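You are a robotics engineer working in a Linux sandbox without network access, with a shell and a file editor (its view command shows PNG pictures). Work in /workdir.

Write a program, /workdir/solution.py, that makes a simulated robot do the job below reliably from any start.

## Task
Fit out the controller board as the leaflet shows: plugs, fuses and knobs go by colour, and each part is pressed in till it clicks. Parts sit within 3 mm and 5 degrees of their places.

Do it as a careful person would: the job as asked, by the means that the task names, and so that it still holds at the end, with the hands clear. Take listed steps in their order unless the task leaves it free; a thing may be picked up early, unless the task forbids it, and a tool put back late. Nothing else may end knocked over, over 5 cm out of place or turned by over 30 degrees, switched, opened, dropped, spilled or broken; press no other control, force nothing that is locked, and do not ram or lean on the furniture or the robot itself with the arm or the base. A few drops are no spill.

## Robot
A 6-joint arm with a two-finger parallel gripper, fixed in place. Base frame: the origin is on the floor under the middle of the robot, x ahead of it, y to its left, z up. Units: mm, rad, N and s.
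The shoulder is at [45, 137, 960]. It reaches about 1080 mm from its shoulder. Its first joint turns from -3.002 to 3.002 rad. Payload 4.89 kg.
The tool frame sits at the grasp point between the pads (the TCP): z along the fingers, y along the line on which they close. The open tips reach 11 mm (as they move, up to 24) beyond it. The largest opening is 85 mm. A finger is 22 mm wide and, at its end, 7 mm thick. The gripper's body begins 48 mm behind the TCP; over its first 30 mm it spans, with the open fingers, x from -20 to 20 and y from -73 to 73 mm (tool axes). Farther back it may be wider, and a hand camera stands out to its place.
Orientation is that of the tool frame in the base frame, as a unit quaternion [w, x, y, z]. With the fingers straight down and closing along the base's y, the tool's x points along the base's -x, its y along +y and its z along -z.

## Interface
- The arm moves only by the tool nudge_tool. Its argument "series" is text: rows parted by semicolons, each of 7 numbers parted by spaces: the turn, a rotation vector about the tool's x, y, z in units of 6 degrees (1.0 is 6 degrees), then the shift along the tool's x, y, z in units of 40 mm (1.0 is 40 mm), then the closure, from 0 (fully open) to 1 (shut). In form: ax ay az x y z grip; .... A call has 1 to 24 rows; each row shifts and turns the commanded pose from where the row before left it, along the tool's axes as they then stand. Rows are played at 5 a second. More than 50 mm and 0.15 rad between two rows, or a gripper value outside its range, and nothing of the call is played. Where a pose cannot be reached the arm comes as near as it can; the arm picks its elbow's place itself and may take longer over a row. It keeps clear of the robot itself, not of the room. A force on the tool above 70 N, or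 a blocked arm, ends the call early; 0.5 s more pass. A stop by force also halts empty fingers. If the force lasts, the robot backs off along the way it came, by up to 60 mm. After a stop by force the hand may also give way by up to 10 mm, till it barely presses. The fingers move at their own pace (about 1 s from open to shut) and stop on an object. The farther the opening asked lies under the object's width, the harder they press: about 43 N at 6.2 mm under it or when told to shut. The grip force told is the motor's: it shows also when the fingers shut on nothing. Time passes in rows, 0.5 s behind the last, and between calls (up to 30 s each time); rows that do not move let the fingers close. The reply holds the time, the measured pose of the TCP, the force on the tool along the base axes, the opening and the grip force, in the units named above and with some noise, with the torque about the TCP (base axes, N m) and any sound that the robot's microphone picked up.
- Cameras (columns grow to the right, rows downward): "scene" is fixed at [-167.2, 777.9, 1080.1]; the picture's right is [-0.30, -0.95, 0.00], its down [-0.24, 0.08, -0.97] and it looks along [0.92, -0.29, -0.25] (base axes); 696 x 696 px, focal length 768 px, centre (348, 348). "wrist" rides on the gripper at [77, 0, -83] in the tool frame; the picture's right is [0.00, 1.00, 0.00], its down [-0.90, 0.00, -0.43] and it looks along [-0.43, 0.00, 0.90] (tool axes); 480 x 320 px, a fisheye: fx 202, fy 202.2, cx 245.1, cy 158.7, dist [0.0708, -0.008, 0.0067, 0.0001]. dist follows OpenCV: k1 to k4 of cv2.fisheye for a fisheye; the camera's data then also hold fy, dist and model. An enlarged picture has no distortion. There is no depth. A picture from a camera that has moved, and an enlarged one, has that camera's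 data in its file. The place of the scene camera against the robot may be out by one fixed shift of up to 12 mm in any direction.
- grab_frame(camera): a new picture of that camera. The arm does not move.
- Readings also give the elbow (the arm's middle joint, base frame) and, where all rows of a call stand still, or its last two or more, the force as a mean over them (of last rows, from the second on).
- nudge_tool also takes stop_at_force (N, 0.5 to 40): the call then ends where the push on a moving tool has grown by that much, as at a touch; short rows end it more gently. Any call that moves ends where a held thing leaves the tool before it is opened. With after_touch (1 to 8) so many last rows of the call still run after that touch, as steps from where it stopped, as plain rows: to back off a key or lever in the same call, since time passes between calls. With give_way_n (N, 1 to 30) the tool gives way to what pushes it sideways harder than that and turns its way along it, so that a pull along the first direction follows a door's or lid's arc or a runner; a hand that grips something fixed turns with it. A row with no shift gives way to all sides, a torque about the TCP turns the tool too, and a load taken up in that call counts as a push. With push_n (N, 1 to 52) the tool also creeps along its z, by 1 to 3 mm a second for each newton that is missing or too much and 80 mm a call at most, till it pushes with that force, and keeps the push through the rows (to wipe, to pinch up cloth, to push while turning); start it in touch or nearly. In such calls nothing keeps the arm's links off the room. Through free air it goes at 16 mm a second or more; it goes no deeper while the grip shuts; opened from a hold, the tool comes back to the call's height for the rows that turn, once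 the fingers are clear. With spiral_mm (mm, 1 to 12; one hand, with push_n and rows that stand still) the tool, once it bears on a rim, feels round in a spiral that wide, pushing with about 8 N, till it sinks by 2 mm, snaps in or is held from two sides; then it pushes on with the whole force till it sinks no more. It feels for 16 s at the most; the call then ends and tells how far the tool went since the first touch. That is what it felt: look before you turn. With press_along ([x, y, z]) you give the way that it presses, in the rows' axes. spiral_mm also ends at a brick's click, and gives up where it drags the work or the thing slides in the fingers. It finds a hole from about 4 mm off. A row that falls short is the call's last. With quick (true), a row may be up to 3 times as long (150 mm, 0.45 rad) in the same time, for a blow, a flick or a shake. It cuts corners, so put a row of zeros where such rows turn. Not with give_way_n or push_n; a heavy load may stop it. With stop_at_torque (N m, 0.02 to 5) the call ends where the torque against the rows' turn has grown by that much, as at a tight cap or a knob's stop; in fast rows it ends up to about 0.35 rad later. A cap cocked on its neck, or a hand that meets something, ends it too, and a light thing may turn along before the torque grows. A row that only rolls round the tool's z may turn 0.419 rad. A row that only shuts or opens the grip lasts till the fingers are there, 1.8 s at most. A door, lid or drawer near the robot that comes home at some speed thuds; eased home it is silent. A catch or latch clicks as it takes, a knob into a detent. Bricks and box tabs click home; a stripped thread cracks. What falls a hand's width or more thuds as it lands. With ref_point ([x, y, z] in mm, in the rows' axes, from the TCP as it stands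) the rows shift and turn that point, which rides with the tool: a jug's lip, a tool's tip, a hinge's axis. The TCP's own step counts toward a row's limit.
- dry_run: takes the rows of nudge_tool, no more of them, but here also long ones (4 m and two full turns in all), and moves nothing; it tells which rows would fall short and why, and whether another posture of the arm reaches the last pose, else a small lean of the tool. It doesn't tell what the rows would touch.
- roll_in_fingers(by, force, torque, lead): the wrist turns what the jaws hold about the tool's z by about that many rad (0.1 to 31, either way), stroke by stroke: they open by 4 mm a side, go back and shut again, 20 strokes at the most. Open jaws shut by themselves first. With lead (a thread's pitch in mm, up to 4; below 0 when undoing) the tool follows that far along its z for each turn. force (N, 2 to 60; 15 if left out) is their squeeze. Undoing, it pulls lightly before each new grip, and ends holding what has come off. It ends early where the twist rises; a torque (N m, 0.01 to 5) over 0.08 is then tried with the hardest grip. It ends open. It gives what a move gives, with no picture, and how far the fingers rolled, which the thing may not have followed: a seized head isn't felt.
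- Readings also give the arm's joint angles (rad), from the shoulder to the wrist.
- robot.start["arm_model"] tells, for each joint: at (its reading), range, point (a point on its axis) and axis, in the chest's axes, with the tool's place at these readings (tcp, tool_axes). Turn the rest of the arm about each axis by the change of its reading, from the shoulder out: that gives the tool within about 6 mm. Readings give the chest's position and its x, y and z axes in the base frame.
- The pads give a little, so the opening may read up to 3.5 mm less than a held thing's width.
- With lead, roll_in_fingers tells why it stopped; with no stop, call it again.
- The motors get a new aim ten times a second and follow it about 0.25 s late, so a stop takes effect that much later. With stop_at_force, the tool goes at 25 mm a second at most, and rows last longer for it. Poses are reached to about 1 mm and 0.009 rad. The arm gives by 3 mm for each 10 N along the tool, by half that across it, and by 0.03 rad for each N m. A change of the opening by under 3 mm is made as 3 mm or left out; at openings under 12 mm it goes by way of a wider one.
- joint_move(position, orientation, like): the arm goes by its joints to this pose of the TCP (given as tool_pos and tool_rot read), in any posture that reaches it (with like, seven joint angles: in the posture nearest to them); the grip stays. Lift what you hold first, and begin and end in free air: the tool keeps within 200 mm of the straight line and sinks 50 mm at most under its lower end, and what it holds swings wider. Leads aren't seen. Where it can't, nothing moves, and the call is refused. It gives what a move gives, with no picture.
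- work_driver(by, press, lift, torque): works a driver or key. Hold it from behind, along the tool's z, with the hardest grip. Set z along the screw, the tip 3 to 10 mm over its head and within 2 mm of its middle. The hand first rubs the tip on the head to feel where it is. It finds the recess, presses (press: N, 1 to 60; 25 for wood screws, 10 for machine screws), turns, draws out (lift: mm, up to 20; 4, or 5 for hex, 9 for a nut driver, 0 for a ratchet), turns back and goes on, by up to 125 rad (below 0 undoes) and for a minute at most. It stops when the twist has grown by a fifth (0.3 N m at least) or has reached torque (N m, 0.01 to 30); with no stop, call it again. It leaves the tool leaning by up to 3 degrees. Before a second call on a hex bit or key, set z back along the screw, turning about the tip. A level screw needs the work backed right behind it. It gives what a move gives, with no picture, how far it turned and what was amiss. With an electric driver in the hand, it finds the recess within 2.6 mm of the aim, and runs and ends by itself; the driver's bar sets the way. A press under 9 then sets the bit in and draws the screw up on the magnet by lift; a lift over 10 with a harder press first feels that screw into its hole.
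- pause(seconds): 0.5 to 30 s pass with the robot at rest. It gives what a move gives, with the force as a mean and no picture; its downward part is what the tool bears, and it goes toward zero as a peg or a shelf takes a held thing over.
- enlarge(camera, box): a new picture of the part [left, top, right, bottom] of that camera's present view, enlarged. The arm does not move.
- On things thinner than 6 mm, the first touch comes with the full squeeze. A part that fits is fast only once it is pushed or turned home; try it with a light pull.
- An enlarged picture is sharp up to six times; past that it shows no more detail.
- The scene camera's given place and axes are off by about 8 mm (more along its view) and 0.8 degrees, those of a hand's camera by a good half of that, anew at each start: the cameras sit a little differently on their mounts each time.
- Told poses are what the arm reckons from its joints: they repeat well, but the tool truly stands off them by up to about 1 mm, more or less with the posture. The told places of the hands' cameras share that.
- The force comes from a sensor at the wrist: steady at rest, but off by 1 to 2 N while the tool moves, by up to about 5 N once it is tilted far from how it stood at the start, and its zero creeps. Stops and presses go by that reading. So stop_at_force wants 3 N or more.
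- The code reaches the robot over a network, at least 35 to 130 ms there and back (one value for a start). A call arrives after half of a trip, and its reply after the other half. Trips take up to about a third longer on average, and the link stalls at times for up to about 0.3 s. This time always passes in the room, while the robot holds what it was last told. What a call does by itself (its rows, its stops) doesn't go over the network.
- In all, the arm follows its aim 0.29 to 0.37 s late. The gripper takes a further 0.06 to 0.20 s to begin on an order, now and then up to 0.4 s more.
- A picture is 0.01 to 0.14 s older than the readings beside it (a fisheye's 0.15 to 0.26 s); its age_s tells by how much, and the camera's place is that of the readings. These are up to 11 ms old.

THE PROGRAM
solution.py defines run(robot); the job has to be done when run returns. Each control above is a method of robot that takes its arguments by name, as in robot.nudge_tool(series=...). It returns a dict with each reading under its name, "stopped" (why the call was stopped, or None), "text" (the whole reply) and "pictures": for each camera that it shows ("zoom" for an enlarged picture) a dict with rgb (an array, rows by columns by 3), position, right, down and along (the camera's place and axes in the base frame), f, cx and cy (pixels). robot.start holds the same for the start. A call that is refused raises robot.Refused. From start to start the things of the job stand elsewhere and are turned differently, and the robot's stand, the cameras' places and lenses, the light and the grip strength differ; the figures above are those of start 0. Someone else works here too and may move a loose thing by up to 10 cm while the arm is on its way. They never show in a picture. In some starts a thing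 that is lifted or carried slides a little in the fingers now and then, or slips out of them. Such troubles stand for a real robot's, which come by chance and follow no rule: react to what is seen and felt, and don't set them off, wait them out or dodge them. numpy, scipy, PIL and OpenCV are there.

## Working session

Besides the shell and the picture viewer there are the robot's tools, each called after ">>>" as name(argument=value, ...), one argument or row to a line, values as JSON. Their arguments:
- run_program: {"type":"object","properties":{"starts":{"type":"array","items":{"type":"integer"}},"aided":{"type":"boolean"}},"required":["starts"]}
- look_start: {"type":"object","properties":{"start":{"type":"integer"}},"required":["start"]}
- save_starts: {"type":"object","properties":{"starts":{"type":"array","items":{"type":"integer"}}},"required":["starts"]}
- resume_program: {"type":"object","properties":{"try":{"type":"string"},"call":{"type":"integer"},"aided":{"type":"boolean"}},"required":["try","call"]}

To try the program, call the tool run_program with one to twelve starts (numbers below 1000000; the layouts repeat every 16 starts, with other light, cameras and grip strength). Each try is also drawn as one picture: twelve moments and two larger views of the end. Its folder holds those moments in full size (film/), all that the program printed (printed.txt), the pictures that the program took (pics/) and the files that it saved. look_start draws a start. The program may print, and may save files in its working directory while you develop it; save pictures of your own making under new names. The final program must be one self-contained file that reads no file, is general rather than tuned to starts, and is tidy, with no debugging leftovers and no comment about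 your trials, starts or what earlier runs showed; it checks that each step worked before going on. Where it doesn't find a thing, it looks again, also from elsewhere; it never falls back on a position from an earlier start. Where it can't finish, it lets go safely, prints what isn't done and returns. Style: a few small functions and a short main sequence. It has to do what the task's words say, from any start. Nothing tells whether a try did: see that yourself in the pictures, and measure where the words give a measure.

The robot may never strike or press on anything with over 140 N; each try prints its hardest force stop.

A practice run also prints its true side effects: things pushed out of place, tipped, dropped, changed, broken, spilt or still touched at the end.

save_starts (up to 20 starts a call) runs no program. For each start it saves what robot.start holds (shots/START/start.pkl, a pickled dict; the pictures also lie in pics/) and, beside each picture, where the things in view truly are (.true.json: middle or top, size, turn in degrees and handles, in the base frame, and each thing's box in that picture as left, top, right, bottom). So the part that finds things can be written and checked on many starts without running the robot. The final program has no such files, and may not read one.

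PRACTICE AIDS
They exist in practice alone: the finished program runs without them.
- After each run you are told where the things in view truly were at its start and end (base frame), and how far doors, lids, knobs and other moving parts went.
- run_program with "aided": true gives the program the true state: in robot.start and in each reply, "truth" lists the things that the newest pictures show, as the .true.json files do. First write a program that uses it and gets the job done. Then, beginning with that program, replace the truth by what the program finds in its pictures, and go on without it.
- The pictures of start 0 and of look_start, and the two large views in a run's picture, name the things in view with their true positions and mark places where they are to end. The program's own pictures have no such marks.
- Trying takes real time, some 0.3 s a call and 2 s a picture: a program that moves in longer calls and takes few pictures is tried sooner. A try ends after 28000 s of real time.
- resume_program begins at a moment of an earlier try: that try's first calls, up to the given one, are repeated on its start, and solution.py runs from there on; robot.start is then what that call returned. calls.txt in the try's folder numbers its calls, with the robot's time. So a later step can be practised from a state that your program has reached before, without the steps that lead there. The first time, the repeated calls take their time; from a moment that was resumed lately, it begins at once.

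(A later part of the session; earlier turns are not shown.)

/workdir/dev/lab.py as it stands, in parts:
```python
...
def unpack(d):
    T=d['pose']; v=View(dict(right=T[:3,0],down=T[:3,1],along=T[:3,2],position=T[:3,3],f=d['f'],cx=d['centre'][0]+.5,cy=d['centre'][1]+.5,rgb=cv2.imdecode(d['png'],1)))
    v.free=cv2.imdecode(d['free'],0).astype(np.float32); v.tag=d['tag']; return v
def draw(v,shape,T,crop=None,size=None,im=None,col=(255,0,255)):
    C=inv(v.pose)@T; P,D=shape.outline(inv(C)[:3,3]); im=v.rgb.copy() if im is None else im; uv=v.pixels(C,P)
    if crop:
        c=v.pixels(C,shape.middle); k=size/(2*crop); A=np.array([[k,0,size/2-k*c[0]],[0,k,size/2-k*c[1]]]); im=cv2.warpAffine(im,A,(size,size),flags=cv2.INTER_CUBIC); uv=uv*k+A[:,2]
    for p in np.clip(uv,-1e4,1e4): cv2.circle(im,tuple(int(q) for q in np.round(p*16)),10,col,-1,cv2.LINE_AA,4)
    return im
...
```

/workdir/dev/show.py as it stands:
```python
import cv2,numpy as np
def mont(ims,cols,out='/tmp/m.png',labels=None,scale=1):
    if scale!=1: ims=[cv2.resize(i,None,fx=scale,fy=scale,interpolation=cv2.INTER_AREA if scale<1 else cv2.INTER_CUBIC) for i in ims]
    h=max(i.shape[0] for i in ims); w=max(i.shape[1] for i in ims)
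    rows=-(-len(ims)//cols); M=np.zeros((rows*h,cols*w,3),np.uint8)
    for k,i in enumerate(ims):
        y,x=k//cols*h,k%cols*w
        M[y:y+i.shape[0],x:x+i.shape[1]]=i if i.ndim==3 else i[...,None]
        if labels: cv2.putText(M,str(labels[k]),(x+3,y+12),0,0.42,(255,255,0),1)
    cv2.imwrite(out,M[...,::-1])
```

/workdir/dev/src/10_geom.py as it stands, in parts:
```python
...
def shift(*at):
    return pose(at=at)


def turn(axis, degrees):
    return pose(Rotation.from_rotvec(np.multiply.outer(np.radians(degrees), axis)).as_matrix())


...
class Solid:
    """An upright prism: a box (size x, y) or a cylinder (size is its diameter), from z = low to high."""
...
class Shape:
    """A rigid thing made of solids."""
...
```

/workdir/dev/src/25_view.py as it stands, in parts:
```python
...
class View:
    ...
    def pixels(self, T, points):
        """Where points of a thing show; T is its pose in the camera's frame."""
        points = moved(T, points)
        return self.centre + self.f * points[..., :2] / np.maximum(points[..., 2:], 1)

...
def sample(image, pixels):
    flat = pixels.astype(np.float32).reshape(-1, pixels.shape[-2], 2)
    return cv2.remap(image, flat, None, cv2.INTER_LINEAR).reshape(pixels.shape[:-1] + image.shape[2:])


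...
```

>>> run_program(
  starts=[16,33,2,3,4,5,6,23],
)

```text
start 16: the program ran to its end; ended at 267 s after 191 calls; force stops 0; side effects: none; picture: runs/012_start16/film.png
truly, at the start (base frame, mm): green terminal plug middle [547.0, 813.0, 758.0], turned 94.0 degrees; orange terminal plug middle [562.0, 752.0, 763.0], turned -30.0 degrees; blue terminal plug middle [641.0, 721.0, 758.0], turned -62.0 degrees; grey terminal plug middle [625.0, 665.0, 768.0], turned -45.0 degrees; white relay middle [457.0, 608.0, 764.0], turned 94.0 degrees; white relay middle [505.0, 645.0, 764.0], turned 175.0 degrees; white relay middle [692.0, 678.0, 758.0], turned -96.0 degrees; red fuse middle [479.0, 566.0, 753.0], turned -141.0 degrees; blue fuse middle [505.0, 559.0, 759.0], turned 27.0 degrees; yellow fuse middle [360.0, 672.0, 753.0], turned 120.0 degrees; plug-in transformer middle [642.0, 392.0, 765.0], turned 66.0 degrees; purple driver card middle [817.0, 404.0, 763.0], turned 48.0 degrees; purple driver card middle [886.0, 277.0, 763.0], turned 94.0 degrees; red knob middle [846.0, 247.0, 764.0], turned -31.0 degrees; white knob middle [757.0, 355.0, 764.0], turned -45.0 degrees; blue knob middle [794.0, 242.0, 758.0], turned 23.0 degrees
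truly, at the end (base frame, mm): green terminal plug middle [547.0, 813.0, 758.0], turned 94.0 degrees; orange terminal plug middle [562.0, 752.0, 763.0], turned -30.0 degrees; blue terminal plug middle [641.0, 721.0, 758.0], turned -62.0 degrees; grey terminal plug middle [625.0, 665.0, 768.0], turned -45.0 degrees; white relay middle [457.0, 608.0, 764.0], turned 94.0 degrees; white relay middle [505.0, 645.0, 764.0], turned 175.0 degrees; white relay middle [692.0, 678.0, 758.0], turned -96.0 degrees; red fuse middle [479.0, 566.0, 753.0], turned -141.0 degrees; blue fuse middle [505.0, 559.0, 759.0], turned 27.0 degrees; yellow fuse middle [360.0, 672.0, 753.0], turned 120.0 degrees; plug-in transformer middle [642.0, 392.0, 765.0], turned 66.0 degrees; purple driver card middle [817.0, 404.0, 763.0], turned 48.0 degrees; purple driver card middle [886.0, 277.0, 763.0], turned 94.0 degrees; red knob middle [846.0, 247.0, 764.0], turned -31.0 degrees; white knob middle [757.0, 355.0, 764.0], turned -45.0 degrees; blue knob middle [794.0, 242.0, 758.0], turned 23.0 degrees
True [ 1.27  1.22 -7.55] [-3.09  2.07 -8.2 ] 0.78733325 [685.34 516.46 750.37] -45.003900155034174
267.2 6.955636941000001

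start 33: the program ran to its end; ended at 262 s after 191 calls; force stops 0; side effects: none; picture: runs/012_start33/film.png
truly, at the start (base frame, mm): green terminal plug middle [533.0, 797.0, 763.0], turned 47.0 degrees; orange terminal plug middle [527.0, 762.0, 768.0], turned -45.0 degrees; blue terminal plug middle [558.0, 731.0, 768.0], turned -45.0 degrees; grey terminal plug middle [617.0, 748.0, 757.0], turned -51.0 degrees; white relay middle [457.0, 718.0, 767.0], turned -54.0 degrees; white relay middle [353.0, 680.0, 758.0], turned 126.0 degrees; white relay middle [398.0, 731.0, 764.0], turned -68.0 degrees; red fuse middle [435.0, 601.0, 753.0], turned -165.0 degrees; blue fuse middle [485.0, 607.0, 759.0], turned 42.0 degrees; yellow fuse middle [408.0, 657.0, 759.0], turned -153.0 degrees; plug-in transformer middle [939.0, 375.0, 767.0], turned 11.0 degrees; purple driver card middle [746.0, 438.0, 763.0], turned 97.0 degrees; purple driver card middle [756.0, 275.0, 759.0], turned 93.0 degrees; red knob middle [838.0, 311.0, 764.0], turned -69.0 degrees; white knob middle [706.0, 376.0, 764.0], turned -169.0 degrees; blue knob middle [781.0, 352.0, 764.0], turned -55.0 degrees
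truly, at the end (base frame, mm): green terminal plug middle [533.0, 797.0, 763.0], turned 47.0 degrees; orange terminal plug middle [527.0, 762.0, 768.0], turned -45.0 degrees; blue terminal plug middle [558.0, 731.0, 768.0], turned -45.0 degrees; grey terminal plug middle [617.0, 748.0, 757.0], turned -51.0 degrees; white relay middle [457.0, 718.0, 767.0], turned -54.0 degrees; white relay middle [353.0, 680.0, 758.0], turned 126.0 degrees; white relay middle [398.0, 731.0, 764.0], turned -68.0 degrees; red fuse middle [435.0, 601.0, 753.0], turned -165.0 degrees; blue fuse middle [485.0, 607.0, 759.0], turned 42.0 degrees; yellow fuse middle [408.0, 657.0, 759.0], turned -153.0 degrees; plug-in transformer middle [939.0, 375.0, 767.0], turned 11.0 degrees; purple driver card middle [746.0, 438.0, 763.0], turned 97.0 degrees; purple driver card middle [756.0, 275.0, 759.0], turned 93.0 degrees; red knob middle [824.0, 338.0, 764.0], turned -66.0 degrees; white knob middle [706.0, 376.0, 764.0], turned -169.0 degrees; blue knob middle [781.0, 352.0, 764.0], turned -55.0 degrees
True [-1.55  1.4  -9.22] [ 3.28 -3.47 -6.34] 0.8066087 [650.77 551.49 750.41] -45.057526901392244
261.6 6.832564517

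start 2: the program ran to its end; ended at 295 s after 193 calls; force stops 0; side effects: none; picture: runs/012_start2/film.png
truly, at the start (base frame, mm): green terminal plug middle [478.0, 767.0, 757.0], turned -78.0 degrees; orange terminal plug middle [494.0, 643.0, 762.0], turned 83.0 degrees; blue terminal plug middle [536.0, 672.0, 757.0], turned -71.0 degrees; grey terminal plug middle [519.0, 559.0, 768.0], turned -45.0 degrees; white relay middle [469.0, 568.0, 764.0], turned -122.0 degrees; white relay middle [333.0, 489.0, 758.0], turned 66.0 degrees; white relay middle [366.0, 675.0, 758.0], turned 0.0 degrees; red fuse middle [380.0, 522.0, 767.0], turned -45.0 degrees; blue fuse middle [412.0, 530.0, 759.0], turned 20.0 degrees; yellow fuse middle [313.0, 570.0, 759.0], turned 123.0 degrees; plug-in transformer middle [711.0, 309.0, 772.0], turned -49.0 degrees; purple driver card middle [681.0, 172.0, 763.0], turned 30.0 degrees; purple driver card middle [607.0, 229.0, 760.0], turned -138.0 degrees; red knob middle [751.0, 212.0, 764.0], turned -72.0 degrees; white knob middle [658.0, 255.0, 764.0], turned -45.0 degrees; blue knob middle [632.0, 188.0, 760.0], turned -34.0 degrees
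truly, at the end (base frame, mm): green terminal plug middle [478.0, 767.0, 757.0], turned -78.0 degrees; orange terminal plug middle [494.0, 643.0, 762.0], turned 83.0 degrees; blue terminal plug middle [536.0, 672.0, 757.0], turned -71.0 degrees; grey terminal plug middle [519.0, 559.0, 768.0], turned -45.0 degrees; white relay middle [469.0, 568.0, 764.0], turned -122.0 degrees; white relay middle [333.0, 489.0, 758.0], turned 66.0 degrees; white relay middle [366.0, 675.0, 758.0], turned 0.0 degrees; red fuse middle [380.0, 522.0, 767.0], turned -45.0 degrees; blue fuse middle [412.0, 530.0, 759.0], turned 20.0 degrees; yellow fuse middle [313.0, 570.0, 759.0], turned 123.0 degrees; plug-in transformer middle [711.0, 309.0, 772.0], turned -49.0 degrees; purple driver card middle [681.0, 172.0, 763.0], turned 30.0 degrees; purple driver card middle [607.0, 229.0, 760.0], turned -138.0 degrees; red knob middle [751.0, 212.0, 764.0], turned -72.0 degrees; white knob middle [658.0, 255.0, 764.0], turned -45.0 degrees; blue knob middle [632.0, 188.0, 760.0], turned -34.0 degrees
True [ 1.82  3.52 -7.52] [-3.3  10.37 -3.63] 0.81493455 [579.72 410.71 750.86] -44.943205028989375
294.7 7.925860212

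start 3: the program ran to its end; ended at 258 s after 191 calls; force stops 0; side effects: none; picture: runs/012_start3/film.png
truly, at the start (base frame, mm): green terminal plug middle [567.0, 652.0, 768.0], turned -45.0 degrees; orange terminal plug middle [598.0, 621.0, 768.0], turned -45.0 degrees; blue terminal plug middle [643.0, 625.0, 763.0], turned -128.0 degrees; grey terminal plug middle [660.0, 559.0, 768.0], turned -45.0 degrees; white relay middle [550.0, 443.0, 764.0], turned 172.0 degrees; white relay middle [529.0, 666.0, 764.0], turned -126.0 degrees; white relay middle [499.0, 501.0, 764.0], turned 37.0 degrees; red fuse middle [572.0, 536.0, 762.0], turned -27.0 degrees; blue fuse middle [557.0, 506.0, 759.0], turned -79.0 degrees; yellow fuse middle [508.0, 584.0, 759.0], turned -119.0 degrees; plug-in transformer middle [842.0, 272.0, 770.0], turned -32.0 degrees; purple driver card middle [906.0, 214.0, 764.0], turned -166.0 degrees; purple driver card middle [764.0, 243.0, 763.0], turned 89.0 degrees; red knob middle [869.0, 146.0, 764.0], turned 79.0 degrees; white knob middle [782.0, 192.0, 758.0], turned -90.0 degrees; blue knob middle [834.0, 182.0, 764.0], turned 9.0 degrees
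truly, at the end (base frame, mm): green terminal plug middle [567.0, 652.0, 768.0], turned -45.0 degrees; orange terminal plug middle [598.0, 621.0, 768.0], turned -45.0 degrees; blue terminal plug middle [643.0, 625.0, 763.0], turned -128.0 degrees; grey terminal plug middle [660.0, 559.0, 768.0], turned -45.0 degrees; white relay middle [550.0, 443.0, 764.0], turned 172.0 degrees; white relay middle [529.0, 666.0, 764.0], turned -126.0 degrees; white relay middle [499.0, 501.0, 764.0], turned 37.0 degrees; red fuse middle [572.0, 536.0, 762.0], turned -27.0 degrees; blue fuse middle [557.0, 506.0, 759.0], turned -79.0 degrees; yellow fuse middle [508.0, 584.0, 759.0], turned -119.0 degrees; plug-in transformer middle [842.0, 272.0, 770.0], turned -32.0 degrees; purple driver card middle [906.0, 214.0, 764.0], turned -166.0 degrees; purple driver card middle [764.0, 243.0, 763.0], turned 89.0 degrees; red knob middle [869.0, 146.0, 764.0], turned 79.0 degrees; white knob middle [782.0, 192.0, 758.0], turned -90.0 degrees; blue knob middle [834.0, 182.0, 764.0], turned 9.0 degrees
True [-2.14  1.9  -3.12] [ 0.41 -0.86  2.76] 0.83315766 [721.02 409.37 751.57] -45.05406375074675
257.7 7.251377226

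start 4: the program ran to its end; ended at 289 s after 192 calls; force stops 0; side effects: none; picture: runs/012_start4/film.png
truly, at the start (base frame, mm): green terminal plug middle [489.0, 742.0, 757.0], turned 1.0 degrees; orange terminal plug middle [449.0, 679.0, 763.0], turned -126.0 degrees; blue terminal plug middle [452.0, 625.0, 768.0], turned -45.0 degrees; grey terminal plug middle [528.0, 676.0, 757.0], turned -150.0 degrees; white relay middle [332.0, 628.0, 767.0], turned -21.0 degrees; white relay middle [281.0, 584.0, 764.0], turned 130.0 degrees; white relay middle [398.0, 649.0, 764.0], turned -160.0 degrees; red fuse middle [365.0, 561.0, 759.0], turned 147.0 degrees; blue fuse middle [384.0, 518.0, 767.0], turned -45.0 degrees; yellow fuse middle [306.0, 596.0, 767.0], turned -45.0 degrees; plug-in transformer middle [650.0, 342.0, 770.0], turned -19.0 degrees; purple driver card middle [802.0, 277.0, 763.0], turned 136.0 degrees; purple driver card middle [447.0, 369.0, 757.0], turned 174.0 degrees; red knob middle [650.0, 202.0, 764.0], turned 39.0 degrees; white knob middle [609.0, 275.0, 764.0], turned 38.0 degrees; blue knob middle [660.0, 273.0, 764.0], turned 100.0 degrees
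truly, at the end (base frame, mm): green terminal plug middle [489.0, 742.0, 757.0], turned 1.0 degrees; orange terminal plug middle [449.0, 679.0, 763.0], turned -126.0 degrees; blue terminal plug middle [452.0, 625.0, 768.0], turned -45.0 degrees; grey terminal plug middle [528.0, 676.0, 757.0], turned -150.0 degrees; white relay middle [332.0, 628.0, 767.0], turned -21.0 degrees; white relay middle [281.0, 584.0, 764.0], turned 130.0 degrees; white relay middle [398.0, 649.0, 764.0], turned -160.0 degrees; red fuse middle [365.0, 561.0, 759.0], turned 147.0 degrees; blue fuse middle [384.0, 518.0, 767.0], turned -45.0 degrees; yellow fuse middle [306.0, 596.0, 767.0], turned -45.0 degrees; plug-in transformer middle [650.0, 342.0, 770.0], turned -19.0 degrees; purple driver card middle [802.0, 277.0, 763.0], turned 136.0 degrees; purple driver card middle [447.0, 369.0, 757.0], turned 174.0 degrees; red knob middle [650.0, 202.0, 764.0], turned 39.0 degrees; white knob middle [609.0, 275.0, 764.0], turned 38.0 degrees; blue knob middle [660.0, 273.0, 764.0], turned 100.0 degrees
True [ 3.15 -0.94 -2.97] [-3.72 -5.57 -2.55] 0.8030742 [544.3  445.58 750.52] -44.91620511975686
288.6 8.219363184999999

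start 5: the program ran to its end; ended at 275 s after 191 calls; force stops 0; side effects: none; picture: runs/012_start5/film.png
truly, at the start (base frame, mm): green terminal plug middle [489.0, 793.0, 757.0], turned 162.0 degrees; orange terminal plug middle [607.0, 768.0, 757.0], turned -67.0 degrees; blue terminal plug middle [558.0, 661.0, 768.0], turned -45.0 degrees; grey terminal plug middle [608.0, 677.0, 761.0], turned 147.0 degrees; white relay middle [488.0, 649.0, 767.0], turned 18.0 degrees; white relay middle [569.0, 401.0, 761.0], turned 87.0 degrees; white relay middle [478.0, 691.0, 766.0], turned 152.0 degrees; red fuse middle [441.0, 616.0, 759.0], turned 102.0 degrees; blue fuse middle [467.0, 568.0, 759.0], turned 56.0 degrees; yellow fuse middle [350.0, 640.0, 757.0], turned -153.0 degrees; plug-in transformer middle [801.0, 182.0, 767.0], turned -44.0 degrees; purple driver card middle [884.0, 245.0, 761.0], turned 4.0 degrees; purple driver card middle [816.0, 431.0, 765.0], turned -128.0 degrees; red knob middle [838.0, 270.0, 764.0], turned 163.0 degrees; white knob middle [776.0, 292.0, 764.0], turned 66.0 degrees; blue knob middle [750.0, 221.0, 760.0], turned -30.0 degrees
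truly, at the end (base frame, mm): green terminal plug middle [489.0, 793.0, 757.0], turned 162.0 degrees; orange terminal plug middle [607.0, 768.0, 757.0], turned -67.0 degrees; blue terminal plug middle [558.0, 661.0, 768.0], turned -45.0 degrees; grey terminal plug middle [608.0, 677.0, 761.0], turned 147.0 degrees; white relay middle [488.0, 649.0, 767.0], turned 18.0 degrees; white relay middle [569.0, 401.0, 761.0], turned 87.0 degrees; white relay middle [478.0, 691.0, 766.0], turned 152.0 degrees; red fuse middle [441.0, 616.0, 759.0], turned 102.0 degrees; blue fuse middle [467.0, 568.0, 759.0], turned 56.0 degrees; yellow fuse middle [350.0, 640.0, 757.0], turned -153.0 degrees; plug-in transformer middle [801.0, 182.0, 767.0], turned -44.0 degrees; purple driver card middle [884.0, 245.0, 761.0], turned 4.0 degrees; purple driver card middle [816.0, 431.0, 765.0], turned -128.0 degrees; red knob middle [838.0, 270.0, 764.0], turned 163.0 degrees; white knob middle [776.0, 292.0, 764.0], turned 66.0 degrees; blue knob middle [750.0, 221.0, 760.0], turned -30.0 degrees
True [ 1.49  0.89 -1.18] [-8.06 -5.76 -2.38] 0.8267338 [650.49 480.76 750.42] -44.973779267461325
275.2 7.316258091

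start 6: the program ran to its end; ended at 275 s after 191 calls; force stops 0; side effects: none; picture: runs/012_start6/film.png
truly, at the start (base frame, mm): green terminal plug middle [452.0, 906.0, 757.0], turned 60.0 degrees; orange terminal plug middle [477.0, 863.0, 757.0], turned -143.0 degrees; blue terminal plug middle [488.0, 731.0, 768.0], turned -45.0 degrees; grey terminal plug middle [545.0, 735.0, 762.0], turned 120.0 degrees; white relay middle [306.0, 662.0, 761.0], turned 160.0 degrees; white relay middle [457.0, 667.0, 767.0], turned 116.0 degrees; white relay middle [345.0, 621.0, 758.0], turned -116.0 degrees; red fuse middle [380.0, 663.0, 767.0], turned -45.0 degrees; blue fuse middle [401.0, 598.0, 759.0], turned -164.0 degrees; yellow fuse middle [296.0, 749.0, 753.0], turned 8.0 degrees; plug-in transformer middle [744.0, 465.0, 773.0], turned 150.0 degrees; purple driver card middle [737.0, 347.0, 763.0], turned 150.0 degrees; purple driver card middle [814.0, 352.0, 763.0], turned 134.0 degrees; red knob middle [755.0, 296.0, 764.0], turned -48.0 degrees; white knob middle [621.0, 351.0, 760.0], turned -25.0 degrees; blue knob middle [701.0, 397.0, 764.0], turned -82.0 degrees
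truly, at the end (base frame, mm): green terminal plug middle [452.0, 906.0, 757.0], turned 60.0 degrees; orange terminal plug middle [477.0, 863.0, 757.0], turned -143.0 degrees; blue terminal plug middle [488.0, 731.0, 768.0], turned -45.0 degrees; grey terminal plug middle [545.0, 735.0, 762.0], turned 120.0 degrees; white relay middle [306.0, 662.0, 761.0], turned 160.0 degrees; white relay middle [457.0, 667.0, 767.0], turned 116.0 degrees; white relay middle [345.0, 621.0, 758.0], turned -116.0 degrees; red fuse middle [380.0, 663.0, 767.0], turned -45.0 degrees; blue fuse middle [401.0, 598.0, 759.0], turned -164.0 degrees; yellow fuse middle [296.0, 749.0, 753.0], turned 8.0 degrees; plug-in transformer middle [744.0, 465.0, 773.0], turned 150.0 degrees; purple driver card middle [737.0, 347.0, 763.0], turned 150.0 degrees; purple driver card middle [814.0, 352.0, 763.0], turned 134.0 degrees; red knob middle [755.0, 296.0, 764.0], turned -48.0 degrees; white knob middle [621.0, 351.0, 760.0], turned -25.0 degrees; blue knob middle [701.0, 397.0, 764.0], turned -82.0 degrees
True [ 0.76 -3.26 -1.07] [-2.78 -5.38  5.29] 0.8205015 [580.07 552.38 750.27] -45.04343959255428
274.8 7.27497008

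start 23: the program ran to its end; ended at 276 s after 191 calls; force stops 0; side effects: none; picture: runs/012_start23/film.png
truly, at the start (base frame, mm): green terminal plug middle [537.0, 672.0, 763.0], turned -33.0 degrees; orange terminal plug middle [598.0, 621.0, 768.0], turned -45.0 degrees; blue terminal plug middle [678.0, 618.0, 757.0], turned -102.0 degrees; grey terminal plug middle [660.0, 559.0, 768.0], turned -45.0 degrees; white relay middle [608.0, 372.0, 762.0], turned 114.0 degrees; white relay middle [570.0, 527.0, 767.0], turned -152.0 degrees; white relay middle [730.0, 573.0, 758.0], turned -25.0 degrees; red fuse middle [528.0, 467.0, 759.0], turned 177.0 degrees; blue fuse middle [560.0, 411.0, 753.0], turned 125.0 degrees; yellow fuse middle [423.0, 590.0, 753.0], turned 52.0 degrees; plug-in transformer middle [920.0, 323.0, 772.0], turned 39.0 degrees; purple driver card middle [963.0, 205.0, 763.0], turned 33.0 degrees; purple driver card middle [1014.0, 229.0, 760.0], turned -28.0 degrees; red knob middle [898.0, 154.0, 764.0], turned -81.0 degrees; white knob middle [751.0, 221.0, 758.0], turned 34.0 degrees; blue knob middle [869.0, 241.0, 764.0], turned -140.0 degrees
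truly, at the end (base frame, mm): green terminal plug middle [537.0, 672.0, 763.0], turned -33.0 degrees; orange terminal plug middle [598.0, 621.0, 768.0], turned -45.0 degrees; blue terminal plug middle [678.0, 618.0, 757.0], turned -102.0 degrees; grey terminal plug middle [660.0, 559.0, 768.0], turned -45.0 degrees; white relay middle [608.0, 372.0, 762.0], turned 114.0 degrees; white relay middle [570.0, 527.0, 767.0], turned -152.0 degrees; white relay middle [730.0, 573.0, 758.0], turned -25.0 degrees; red fuse middle [528.0, 467.0, 759.0], turned 177.0 degrees; blue fuse middle [560.0, 411.0, 753.0], turned 125.0 degrees; yellow fuse middle [423.0, 590.0, 753.0], turned 52.0 degrees; plug-in transformer middle [920.0, 323.0, 772.0], turned 39.0 degrees; purple driver card middle [963.0, 205.0, 763.0], turned 33.0 degrees; purple driver card middle [1014.0, 229.0, 760.0], turned -28.0 degrees; red knob middle [898.0, 154.0, 764.0], turned -81.0 degrees; white knob middle [751.0, 221.0, 758.0], turned 34.0 degrees; blue knob middle [869.0, 241.0, 764.0], turned -140.0 degrees
True [ 3.8  -4.44 -6.65] [ 8.32 -2.13 -3.19] 0.80981654 [720.84 411.39 750.65] -44.85847682478318
276.2 7.07043476
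```

>>> run_program(
  starts=[8,9,10,11,12,13,14,15],
)

```text
start 8: the program ran to its end; ended at 266 s after 191 calls; force stops 0; side effects: none; picture: runs/013_start8/film.png
truly, at the start (base frame, mm): green terminal plug middle [570.0, 771.0, 757.0], turned 155.0 degrees; orange terminal plug middle [521.0, 705.0, 757.0], turned -131.0 degrees; blue terminal plug middle [523.0, 625.0, 768.0], turned -45.0 degrees; grey terminal plug middle [570.0, 610.0, 763.0], turned -62.0 degrees; white relay middle [454.0, 590.0, 767.0], turned -34.0 degrees; white relay middle [403.0, 707.0, 761.0], turned 117.0 degrees; white relay middle [379.0, 680.0, 762.0], turned -32.0 degrees; red fuse middle [416.0, 557.0, 767.0], turned -45.0 degrees; blue fuse middle [402.0, 501.0, 755.0], turned -77.0 degrees; yellow fuse middle [352.0, 629.0, 759.0], turned -49.0 degrees; plug-in transformer middle [830.0, 202.0, 767.0], turned -157.0 degrees; purple driver card middle [669.0, 236.0, 760.0], turned 129.0 degrees; purple driver card middle [614.0, 287.0, 760.0], turned -98.0 degrees; red knob middle [757.0, 201.0, 764.0], turned -39.0 degrees; white knob middle [693.0, 290.0, 764.0], turned -45.0 degrees; blue knob middle [732.0, 251.0, 764.0], turned -45.0 degrees
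truly, at the end (base frame, mm): green terminal plug middle [570.0, 771.0, 757.0], turned 155.0 degrees; orange terminal plug middle [521.0, 705.0, 757.0], turned -131.0 degrees; blue terminal plug middle [523.0, 625.0, 768.0], turned -45.0 degrees; grey terminal plug middle [570.0, 610.0, 763.0], turned -62.0 degrees; white relay middle [454.0, 590.0, 767.0], turned -34.0 degrees; white relay middle [403.0, 707.0, 761.0], turned 117.0 degrees; white relay middle [379.0, 680.0, 762.0], turned -32.0 degrees; red fuse middle [416.0, 557.0, 767.0], turned -45.0 degrees; blue fuse middle [402.0, 501.0, 755.0], turned -77.0 degrees; plug-in transformer middle [830.0, 202.0, 767.0], turned -157.0 degrees; purple driver card middle [669.0, 236.0, 760.0], turned 129.0 degrees; purple driver card middle [614.0, 287.0, 760.0], turned -98.0 degrees; red knob middle [757.0, 201.0, 764.0], turned -39.0 degrees; white knob middle [693.0, 290.0, 764.0], turned -45.0 degrees; blue knob middle [732.0, 251.0, 764.0], turned -45.0 degrees; controller leaflet middle [846.0, 520.0, 883.0], turned -46.0 degrees
True [ 0.63  1.94 -0.75] [ 1.83 -2.99 -4.4 ] 0.81927544 [615.49 445.99 750.86] -44.965261717710675
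266.3 8.192472852

start 9: the program ran to its end; ended at 258 s after 191 calls; force stops 0; side effects: none; picture: runs/013_start9/film.png
truly, at the start (base frame, mm): green terminal plug middle [499.0, 923.0, 757.0], turned -146.0 degrees; orange terminal plug middle [542.0, 820.0, 760.0], turned 73.0 degrees; blue terminal plug middle [590.0, 748.0, 763.0], turned 87.0 degrees; grey terminal plug middle [590.0, 700.0, 768.0], turned -45.0 degrees; white relay middle [485.0, 718.0, 767.0], turned 153.0 degrees; white relay middle [375.0, 727.0, 764.0], turned 8.0 degrees; white relay middle [389.0, 663.0, 763.0], turned -135.0 degrees; red fuse middle [458.0, 708.0, 759.0], turned -48.0 degrees; blue fuse middle [445.0, 596.0, 753.0], turned 26.0 degrees; yellow fuse middle [419.0, 738.0, 759.0], turned 97.0 degrees; plug-in transformer middle [902.0, 322.0, 764.0], turned 63.0 degrees; purple driver card middle [828.0, 502.0, 764.0], turned -58.0 degrees; purple driver card middle [745.0, 360.0, 763.0], turned -179.0 degrees; red knob middle [827.0, 349.0, 764.0], turned -143.0 degrees; white knob middle [667.0, 369.0, 760.0], turned -51.0 degrees; blue knob middle [712.0, 325.0, 758.0], turned -172.0 degrees
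truly, at the end (base frame, mm): green terminal plug middle [499.0, 923.0, 757.0], turned -146.0 degrees; orange terminal plug middle [542.0, 820.0, 760.0], turned 73.0 degrees; blue terminal plug middle [590.0, 748.0, 763.0], turned 87.0 degrees; grey terminal plug middle [590.0, 700.0, 768.0], turned -45.0 degrees; white relay middle [485.0, 718.0, 767.0], turned 153.0 degrees; white relay middle [375.0, 727.0, 764.0], turned 8.0 degrees; white relay middle [389.0, 663.0, 763.0], turned -135.0 degrees; red fuse middle [458.0, 708.0, 759.0], turned -48.0 degrees; blue fuse middle [445.0, 596.0, 753.0], turned 26.0 degrees; yellow fuse middle [419.0, 738.0, 759.0], turned 97.0 degrees; plug-in transformer middle [902.0, 322.0, 764.0], turned 63.0 degrees; purple driver card middle [828.0, 502.0, 764.0], turned -58.0 degrees; purple driver card middle [745.0, 360.0, 763.0], turned -179.0 degrees; red knob middle [827.0, 349.0, 764.0], turned -143.0 degrees; white knob middle [667.0, 369.0, 760.0], turned -51.0 degrees; blue knob middle [712.0, 325.0, 758.0], turned -172.0 degrees
True [1.04 0.94 0.54] [ 7.84  8.61 -1.35] 0.79394805 [649.47 551.33 749.66] -44.97662822734063
257.7 7.160851932

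start 10: the program ran to its end; ended at 263 s after 192 calls; force stops 0; side effects: none; picture: runs/013_start10/film.png
truly, at the start (base frame, mm): green terminal plug middle [544.0, 758.0, 757.0], turned -101.0 degrees; orange terminal plug middle [577.0, 703.0, 762.0], turned 178.0 degrees; blue terminal plug middle [559.0, 660.0, 768.0], turned -45.0 degrees; grey terminal plug middle [608.0, 668.0, 763.0], turned 83.0 degrees; white relay middle [461.0, 626.0, 766.0], turned 128.0 degrees; white relay middle [527.0, 555.0, 764.0], turned -52.0 degrees; white relay middle [460.0, 570.0, 764.0], turned -76.0 degrees; red fuse middle [409.0, 594.0, 759.0], turned 71.0 degrees; blue fuse middle [494.0, 475.0, 753.0], turned -20.0 degrees; yellow fuse middle [412.0, 631.0, 767.0], turned -45.0 degrees; plug-in transformer middle [887.0, 281.0, 770.0], turned 116.0 degrees; purple driver card middle [702.0, 341.0, 763.0], turned -141.0 degrees; purple driver card middle [822.0, 180.0, 760.0], turned 167.0 degrees; red knob middle [814.0, 268.0, 764.0], turned 65.0 degrees; white knob middle [777.0, 312.0, 764.0], turned 85.0 degrees; blue knob middle [754.0, 238.0, 764.0], turned 134.0 degrees
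truly, at the end (base frame, mm): white relay middle [499.0, 594.0, 766.0], turned 139.0 degrees; white relay middle [527.0, 555.0, 764.0], turned -52.0 degrees; white relay middle [460.0, 570.0, 764.0], turned -76.0 degrees; red fuse middle [409.0, 594.0, 759.0], turned 71.0 degrees; blue fuse middle [494.0, 475.0, 753.0], turned -20.0 degrees; yellow fuse middle [412.0, 631.0, 767.0], turned -45.0 degrees; plug-in transformer middle [887.0, 281.0, 770.0], turned 116.0 degrees; purple driver card middle [702.0, 341.0, 763.0], turned -141.0 degrees; purple driver card middle [822.0, 180.0, 760.0], turned 167.0 degrees; red knob middle [814.0, 268.0, 764.0], turned 65.0 degrees; white knob middle [777.0, 312.0, 764.0], turned 85.0 degrees; blue knob middle [754.0, 238.0, 764.0], turned 134.0 degrees; controller board middle [651.0, 481.0, 772.0], turned -45.0 degrees; blue work board middle [651.0, 481.0, 757.0], turned -45.0 degrees; controller leaflet middle [881.0, 554.0, 883.0], turned -44.0 degrees
True [ 4.59 -0.42 -0.11] [ 2.8  -4.35  0.99] 0.8159414 [651.03 481.19 750.36] -45.04132209024041
262.9 7.554301015999999

start 11: the program ran to its end; ended at 273 s after 191 calls; force stops 0; side effects: none; picture: runs/013_start11/film.png
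truly, at the start (base frame, mm): green terminal plug middle [532.0, 687.0, 768.0], turned -45.0 degrees; orange terminal plug middle [576.0, 680.0, 763.0], turned 92.0 degrees; blue terminal plug middle [594.0, 625.0, 768.0], turned -45.0 degrees; grey terminal plug middle [649.0, 648.0, 757.0], turned -74.0 degrees; white relay middle [488.0, 677.0, 767.0], turned 163.0 degrees; white relay middle [510.0, 573.0, 764.0], turned 128.0 degrees; white relay middle [487.0, 602.0, 765.0], turned -42.0 degrees; red fuse middle [478.0, 491.0, 753.0], turned -69.0 degrees; blue fuse middle [518.0, 450.0, 753.0], turned 177.0 degrees; yellow fuse middle [428.0, 618.0, 759.0], turned -70.0 degrees; plug-in transformer middle [588.0, 374.0, 764.0], turned 46.0 degrees; purple driver card middle [829.0, 359.0, 766.0], turned 157.0 degrees; purple driver card middle [954.0, 248.0, 761.0], turned -98.0 degrees; red knob middle [841.0, 212.0, 764.0], turned -45.0 degrees; white knob middle [732.0, 230.0, 758.0], turned 84.0 degrees; blue knob middle [800.0, 226.0, 764.0], turned 111.0 degrees
truly, at the end (base frame, mm): green terminal plug middle [532.0, 687.0, 768.0], turned -45.0 degrees; orange terminal plug middle [576.0, 680.0, 763.0], turned 92.0 degrees; blue terminal plug middle [594.0, 625.0, 768.0], turned -45.0 degrees; grey terminal plug middle [649.0, 648.0, 757.0], turned -74.0 degrees; white relay middle [488.0, 677.0, 767.0], turned 163.0 degrees; white relay middle [510.0, 573.0, 764.0], turned 128.0 degrees; white relay middle [487.0, 602.0, 765.0], turned -42.0 degrees; red fuse middle [478.0, 491.0, 753.0], turned -69.0 degrees; blue fuse middle [518.0, 450.0, 753.0], turned 177.0 degrees; yellow fuse middle [428.0, 618.0, 759.0], turned -70.0 degrees;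 plug-in transformer middle [588.0, 374.0, 764.0], turned 46.0 degrees; purple driver card middle [829.0, 359.0, 766.0], turned 157.0 degrees; purple driver card middle [954.0, 248.0, 761.0], turned -98.0 degrees; red knob middle [841.0, 212.0, 764.0], turned -45.0 degrees; white knob middle [732.0, 230.0, 758.0], turned 84.0 degrees; blue knob middle [800.0, 226.0, 764.0], turned 111.0 degrees
True [-3.78 -1.95  2.57] [ 0.54  5.16 -2.43] 0.8301451 [685.76 445.06 750.06] -45.07995752726463
272.8 7.772282059

start 12: the program ran to its end; ended at 259 s after 191 calls; force stops 0; side effects: none; picture: runs/013_start12/film.png
truly, at the start (base frame, mm): green terminal plug middle [477.0, 673.0, 763.0], turned 24.0 degrees; orange terminal plug middle [590.0, 696.0, 757.0], turned 29.0 degrees; blue terminal plug middle [559.0, 590.0, 768.0], turned -45.0 degrees; grey terminal plug middle [613.0, 616.0, 757.0], turned 2.0 degrees; white relay middle [416.0, 611.0, 766.0], turned 21.0 degrees; white relay middle [537.0, 489.0, 766.0], turned -100.0 degrees; white relay middle [446.0, 503.0, 764.0], turned -119.0 degrees; red fuse middle [487.0, 525.0, 759.0], turned 116.0 degrees; blue fuse middle [490.0, 483.0, 767.0], turned -45.0 degrees; yellow fuse middle [372.0, 561.0, 759.0], turned -29.0 degrees; plug-in transformer middle [777.0, 305.0, 770.0], turned -170.0 degrees; purple driver card middle [850.0, 306.0, 765.0], turned -121.0 degrees; purple driver card middle [597.0, 309.0, 760.0], turned 158.0 degrees; red knob middle [835.0, 169.0, 764.0], turned -155.0 degrees; white knob middle [793.0, 238.0, 764.0], turned -98.0 degrees; blue knob middle [751.0, 160.0, 762.0], turned 177.0 degrees
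truly, at the end (base frame, mm): green terminal plug middle [477.0, 673.0, 763.0], turned 24.0 degrees; orange terminal plug middle [590.0, 696.0, 757.0], turned 29.0 degrees; blue terminal plug middle [559.0, 590.0, 768.0], turned -45.0 degrees; grey terminal plug middle [613.0, 616.0, 757.0], turned 2.0 degrees; white relay middle [416.0, 611.0, 766.0], turned 21.0 degrees; white relay middle [537.0, 489.0, 766.0], turned -100.0 degrees; white relay middle [446.0, 503.0, 764.0], turned -119.0 degrees; red fuse middle [487.0, 525.0, 759.0], turned 116.0 degrees; blue fuse middle [490.0, 483.0, 767.0], turned -45.0 degrees; yellow fuse middle [372.0, 561.0, 759.0], turned -29.0 degrees; plug-in transformer middle [777.0, 305.0, 770.0], turned -170.0 degrees; purple driver card middle [850.0, 306.0, 765.0], turned -121.0 degrees; purple driver card middle [597.0, 309.0, 760.0], turned 158.0 degrees; red knob middle [835.0, 169.0, 764.0], turned -155.0 degrees; white knob middle [793.0, 238.0, 764.0], turned -98.0 degrees; blue knob middle [751.0, 160.0, 762.0], turned 177.0 degrees
True [0.23 4.29 6.33] [ 1.42  7.24 -9.8 ] 0.7881153 [651.14 410.23 749.5 ] -45.005076439818936
259.2 8.031868165999999

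start 13: the program ran to its end; ended at 271 s after 191 calls; force stops 0; side effects: none; picture: runs/013_start13/film.png
truly, at the start (base frame, mm): green terminal plug middle [474.0, 700.0, 760.0], turned -53.0 degrees; orange terminal plug middle [573.0, 644.0, 760.0], turned 22.0 degrees; blue terminal plug middle [559.0, 590.0, 768.0], turned -45.0 degrees; grey terminal plug middle [613.0, 588.0, 763.0], turned -151.0 degrees; white relay middle [482.0, 582.0, 767.0], turned 111.0 degrees; white relay middle [492.0, 505.0, 764.0], turned -133.0 degrees; white relay middle [471.0, 452.0, 764.0], turned 145.0 degrees; red fuse middle [389.0, 505.0, 753.0], turned 75.0 degrees; blue fuse middle [511.0, 460.0, 759.0], turned 45.0 degrees; yellow fuse middle [368.0, 557.0, 759.0], turned 119.0 degrees; plug-in transformer middle [866.0, 173.0, 767.0], turned -139.0 degrees; purple driver card middle [834.0, 133.0, 761.0], turned -97.0 degrees; purple driver card middle [790.0, 328.0, 766.0], turned -149.0 degrees; red knob middle [798.0, 196.0, 764.0], turned -94.0 degrees; white knob middle [649.0, 253.0, 758.0], turned -103.0 degrees; blue knob middle [701.0, 196.0, 758.0], turned 107.0 degrees
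truly, at the end (base frame, mm): green terminal plug middle [474.0, 700.0, 760.0], turned -53.0 degrees; orange terminal plug middle [573.0, 644.0, 760.0], turned 22.0 degrees; blue terminal plug middle [559.0, 590.0, 768.0], turned -45.0 degrees; grey terminal plug middle [613.0, 588.0, 763.0], turned -151.0 degrees; white relay middle [482.0, 582.0, 767.0], turned 111.0 degrees; white relay middle [492.0, 505.0, 764.0], turned -133.0 degrees; white relay middle [471.0, 452.0, 764.0], turned 145.0 degrees; red fuse middle [389.0, 505.0, 753.0], turned 75.0 degrees; blue fuse middle [511.0, 460.0, 759.0], turned 45.0 degrees; yellow fuse middle [368.0, 557.0, 759.0], turned 119.0 degrees; plug-in transformer middle [866.0, 173.0, 767.0], turned -139.0 degrees; purple driver card middle [834.0, 133.0, 761.0], turned -97.0 degrees; purple driver card middle [790.0, 328.0, 766.0], turned -149.0 degrees; red knob middle [798.0, 196.0, 764.0], turned -94.0 degrees; white knob middle [649.0, 253.0, 758.0], turned -103.0 degrees; blue knob middle [701.0, 196.0, 758.0], turned 107.0 degrees
True [-3.19 -1.8  -1.35] [ 1.43 -3.48 -2.64] 0.81248796 [650.94 410.21 750.43] -44.952349033257576
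270.6 8.071423389

start 14: the program ran to its end; ended at 269 s after 191 calls; force stops 0; side effects: none; picture: runs/013_start14/film.png
truly, at the start (base frame, mm): green terminal plug middle [455.0, 817.0, 763.0], turned -140.0 degrees; orange terminal plug middle [457.0, 762.0, 768.0], turned -45.0 degrees; blue terminal plug middle [488.0, 731.0, 768.0], turned -45.0 degrees; grey terminal plug middle [519.0, 700.0, 768.0], turned -45.0 degrees; white relay middle [294.0, 707.0, 764.0], turned 147.0 degrees; white relay middle [418.0, 757.0, 766.0], turned -26.0 degrees; white relay middle [529.0, 436.0, 758.0], turned 42.0 degrees; red fuse middle [374.0, 638.0, 759.0], turned 9.0 degrees; blue fuse middle [422.0, 544.0, 753.0], turned -45.0 degrees; yellow fuse middle [370.0, 688.0, 759.0], turned 62.0 degrees; plug-in transformer middle [877.0, 368.0, 765.0], turned 104.0 degrees; purple driver card middle [806.0, 336.0, 763.0], turned 39.0 degrees; purple driver card middle [749.0, 275.0, 763.0], turned -159.0 degrees; red knob middle [703.0, 290.0, 764.0], turned 53.0 degrees; white knob middle [636.0, 387.0, 764.0], turned -48.0 degrees; blue knob middle [618.0, 346.0, 758.0], turned -101.0 degrees
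truly, at the end (base frame, mm): green terminal plug middle [455.0, 817.0, 763.0], turned -140.0 degrees; orange terminal plug middle [457.0, 762.0, 768.0], turned -45.0 degrees; blue terminal plug middle [488.0, 731.0, 768.0], turned -45.0 degrees; grey terminal plug middle [519.0, 700.0, 768.0], turned -45.0 degrees; white relay middle [294.0, 707.0, 764.0], turned 147.0 degrees; white relay middle [418.0, 757.0, 766.0], turned -26.0 degrees; white relay middle [529.0, 436.0, 758.0], turned 42.0 degrees; red fuse middle [374.0, 638.0, 759.0], turned 9.0 degrees; blue fuse middle [422.0, 544.0, 753.0], turned -45.0 degrees; yellow fuse middle [370.0, 688.0, 759.0], turned 62.0 degrees; plug-in transformer middle [877.0, 368.0, 765.0], turned 104.0 degrees; purple driver card middle [806.0, 336.0, 763.0], turned 39.0 degrees; purple driver card middle [749.0, 275.0, 763.0], turned -159.0 degrees; red knob middle [703.0, 290.0, 764.0], turned 53.0 degrees; white knob middle [636.0, 387.0, 764.0], turned -48.0 degrees; blue knob middle [618.0, 346.0, 758.0], turned -101.0 degrees
True [-5.27  2.56 -5.54] [1.14 1.7  8.39] 0.81637377 [580.13 550.81 750.06] -45.00507219032176
268.5 7.627490589

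start 15: the program ran to its end; ended at 265 s after 191 calls; force stops 0; side effects: none; picture: runs/013_start15/film.png
truly, at the start (base frame, mm): green terminal plug middle [534.0, 747.0, 761.0], turned 100.0 degrees; orange terminal plug middle [569.0, 701.0, 763.0], turned 9.0 degrees; blue terminal plug middle [622.0, 718.0, 757.0], turned -129.0 degrees; grey terminal plug middle [590.0, 629.0, 768.0], turned -45.0 degrees; white relay middle [338.0, 631.0, 758.0], turned 5.0 degrees; white relay middle [401.0, 705.0, 761.0], turned -3.0 degrees; white relay middle [487.0, 616.0, 767.0], turned -12.0 degrees; red fuse middle [432.0, 585.0, 759.0], turned -65.0 degrees; blue fuse middle [468.0, 540.0, 759.0], turned 107.0 degrees; yellow fuse middle [397.0, 652.0, 759.0], turned -57.0 degrees; plug-in transformer middle [907.0, 298.0, 770.0], turned -86.0 degrees; purple driver card middle [859.0, 213.0, 757.0], turned 3.0 degrees; purple driver card middle [592.0, 384.0, 761.0], turned -74.0 degrees; red knob middle [779.0, 239.0, 764.0], turned 150.0 degrees; white knob middle [725.0, 296.0, 764.0], turned 104.0 degrees; blue knob middle [767.0, 286.0, 764.0], turned -45.0 degrees
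truly, at the end (base frame, mm): green terminal plug middle [534.0, 747.0, 761.0], turned 100.0 degrees; orange terminal plug middle [569.0, 701.0, 763.0], turned 9.0 degrees; blue terminal plug middle [622.0, 718.0, 757.0], turned -129.0 degrees; grey terminal plug middle [590.0, 629.0, 768.0], turned -45.0 degrees; white relay middle [338.0, 631.0, 758.0], turned 5.0 degrees; white relay middle [401.0, 705.0, 761.0], turned -3.0 degrees; white relay middle [487.0, 616.0, 767.0], turned -12.0 degrees; red fuse middle [432.0, 585.0, 759.0], turned -65.0 degrees; blue fuse middle [468.0, 540.0, 759.0], turned 107.0 degrees; yellow fuse middle [397.0, 652.0, 759.0], turned -57.0 degrees; plug-in transformer middle [907.0, 298.0, 770.0], turned -86.0 degrees; purple driver card middle [859.0, 213.0, 757.0], turned 3.0 degrees; purple driver card middle [592.0, 384.0, 761.0], turned -74.0 degrees; red knob middle [779.0, 239.0, 764.0], turned 150.0 degrees; white knob middle [725.0, 296.0, 764.0], turned 104.0 degrees; blue knob middle [767.0, 286.0, 764.0], turned -45.0 degrees
True [ 0.09 -2.22  2.68] [-2.39  0.43  4.06] 0.8117528 [650.97 480.69 750.1 ] -45.09525050340365
264.7 7.73611713
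```

```bash
cd /workdir/dev; cat > data.py <<'EOF'
exec(open('/workdir/dev/lab.py').read())
from show import mont
STARTS=[16,33,2,3,4,5,6,23,8,9,10,11,12,13,14,15]
def load(s): return pickle.load(open(glob.glob('/workdir/runs/01[23]_start%d/data.pkl'%s)[0],'rb'))
def ortho(views,T,ur,vr,s=1):
    u,v=np.meshgrid(np.arange(ur[0],ur[1],1/s),np.arange(vr[1],vr[0],-1/s)); P=np.stack([u,v,0*u],-1)
    acc=np.zeros(P.shape,np.float32); W=np.zeros(u.shape,np.float32)+1e-6
    for w in views:
        px=w.pixels(inv(w.pose)@T,P); k=sample(w.free,px)*np.exp(-norm(px-240,axis=-1)/15); acc+=sample(w.rgb,px)*k[...,None]*1e6; W+=k*1e6
    return (acc/W[...,None]).astype(np.uint8)
EOF
python3 -c "
exec(open('data.py').read())
ims=[]
for s in STARTS[:8]:
    D=load(s); V=[unpack(d) for d in D['survey'][:10]]
    im=ortho(V,np.eye(4),(-480,480),(-220,220),.8)
    for u in (-400,-100,0,300,400): cv2.line(im,(int((u+480)*.8),0),(int((u+480)*.8),90),(255,0,255),1)
    cv2.line(im,(0,int(105*.8)),(768,int(105*.8)),(255,0,255),1); ims.append(im)
mont(ims,2,labels=STARTS)
"
```

```text
(no output)
```

View /tmp/m.png

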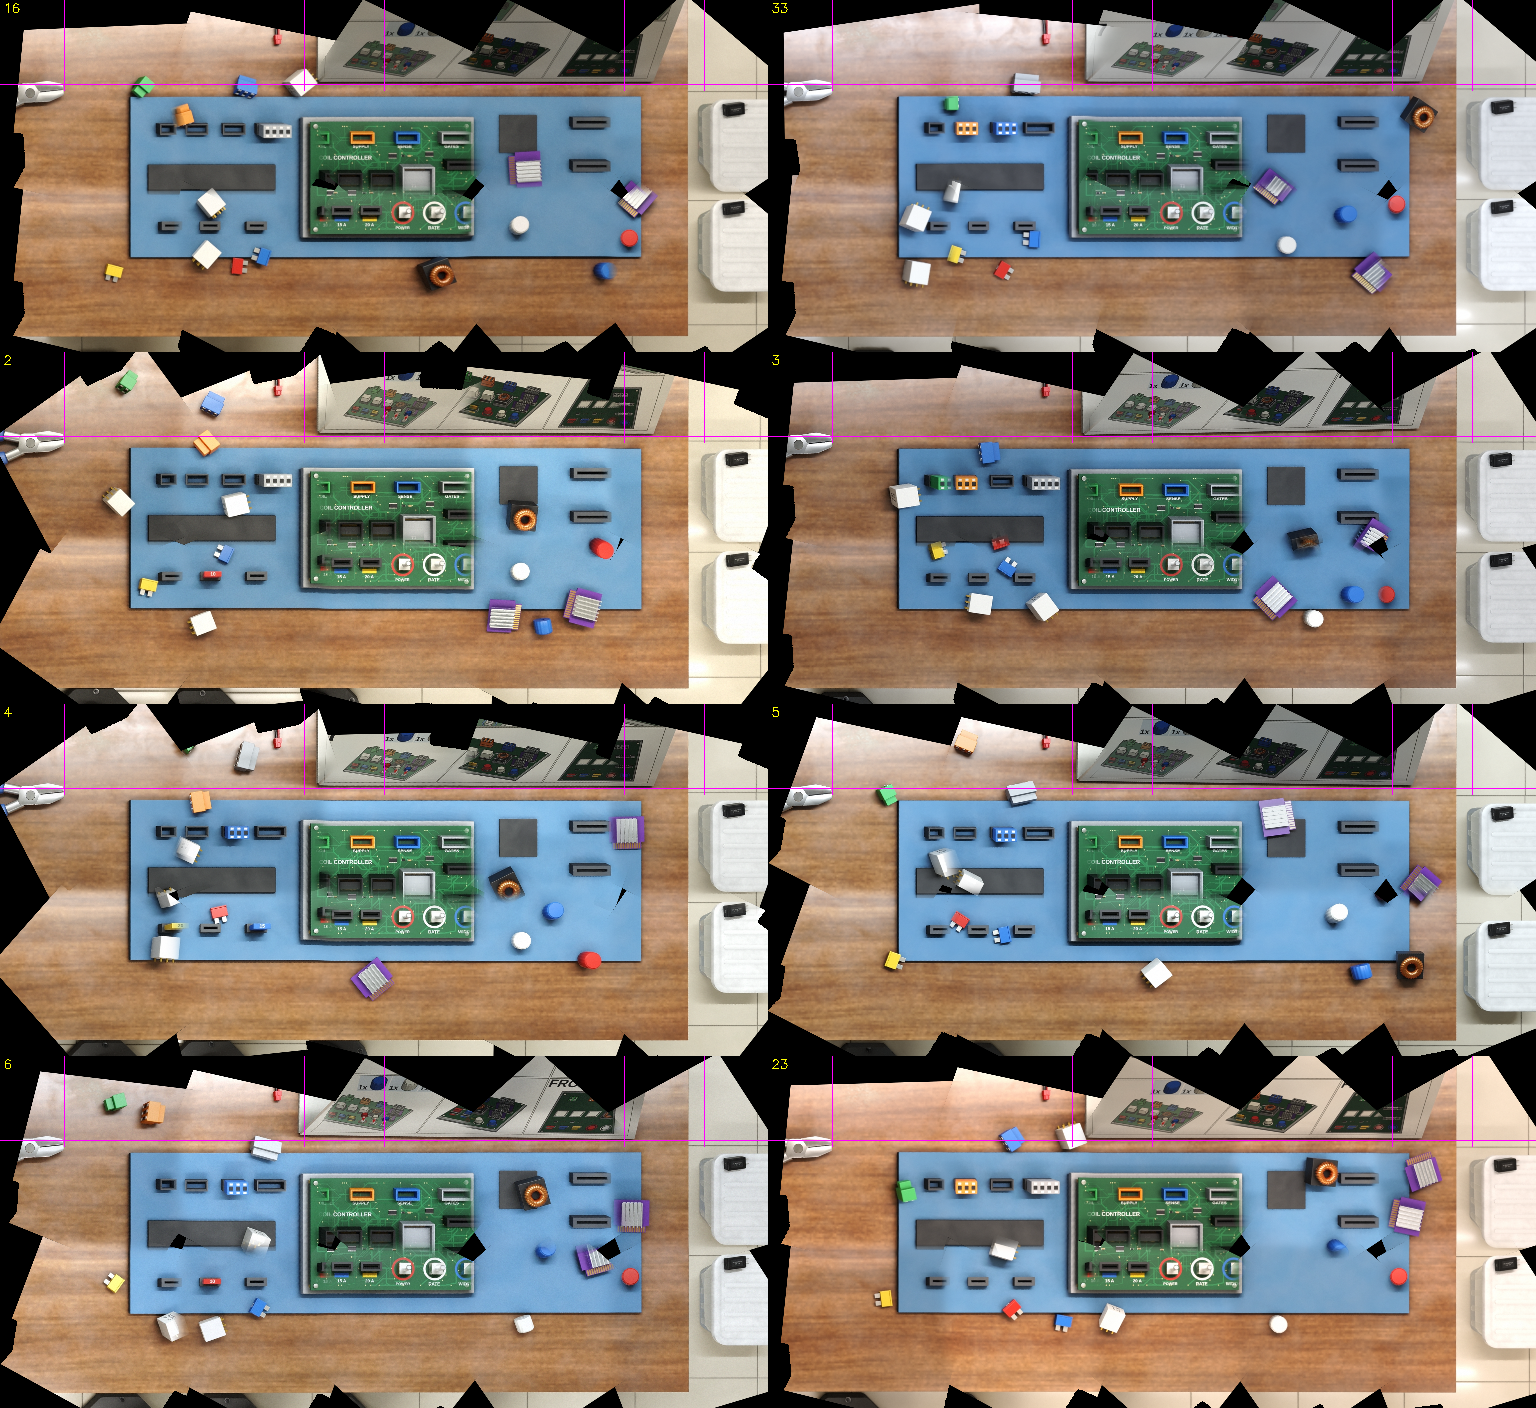

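```bash
cd /workdir/dev; python3 -c "
exec(open('data.py').read())
ims=[]
L=Shape([Solid((420,1),0,297)],gap=4)
for s in (16,6,9,12):
    D=load(s)
    for d in D['leaflet']:
        v=unpack(d); ims.append(draw(v,L,shift(125,119,0)@turn(X,-30)))
mont(ims,4,scale=.8)
"
```

```text
(no output)
```

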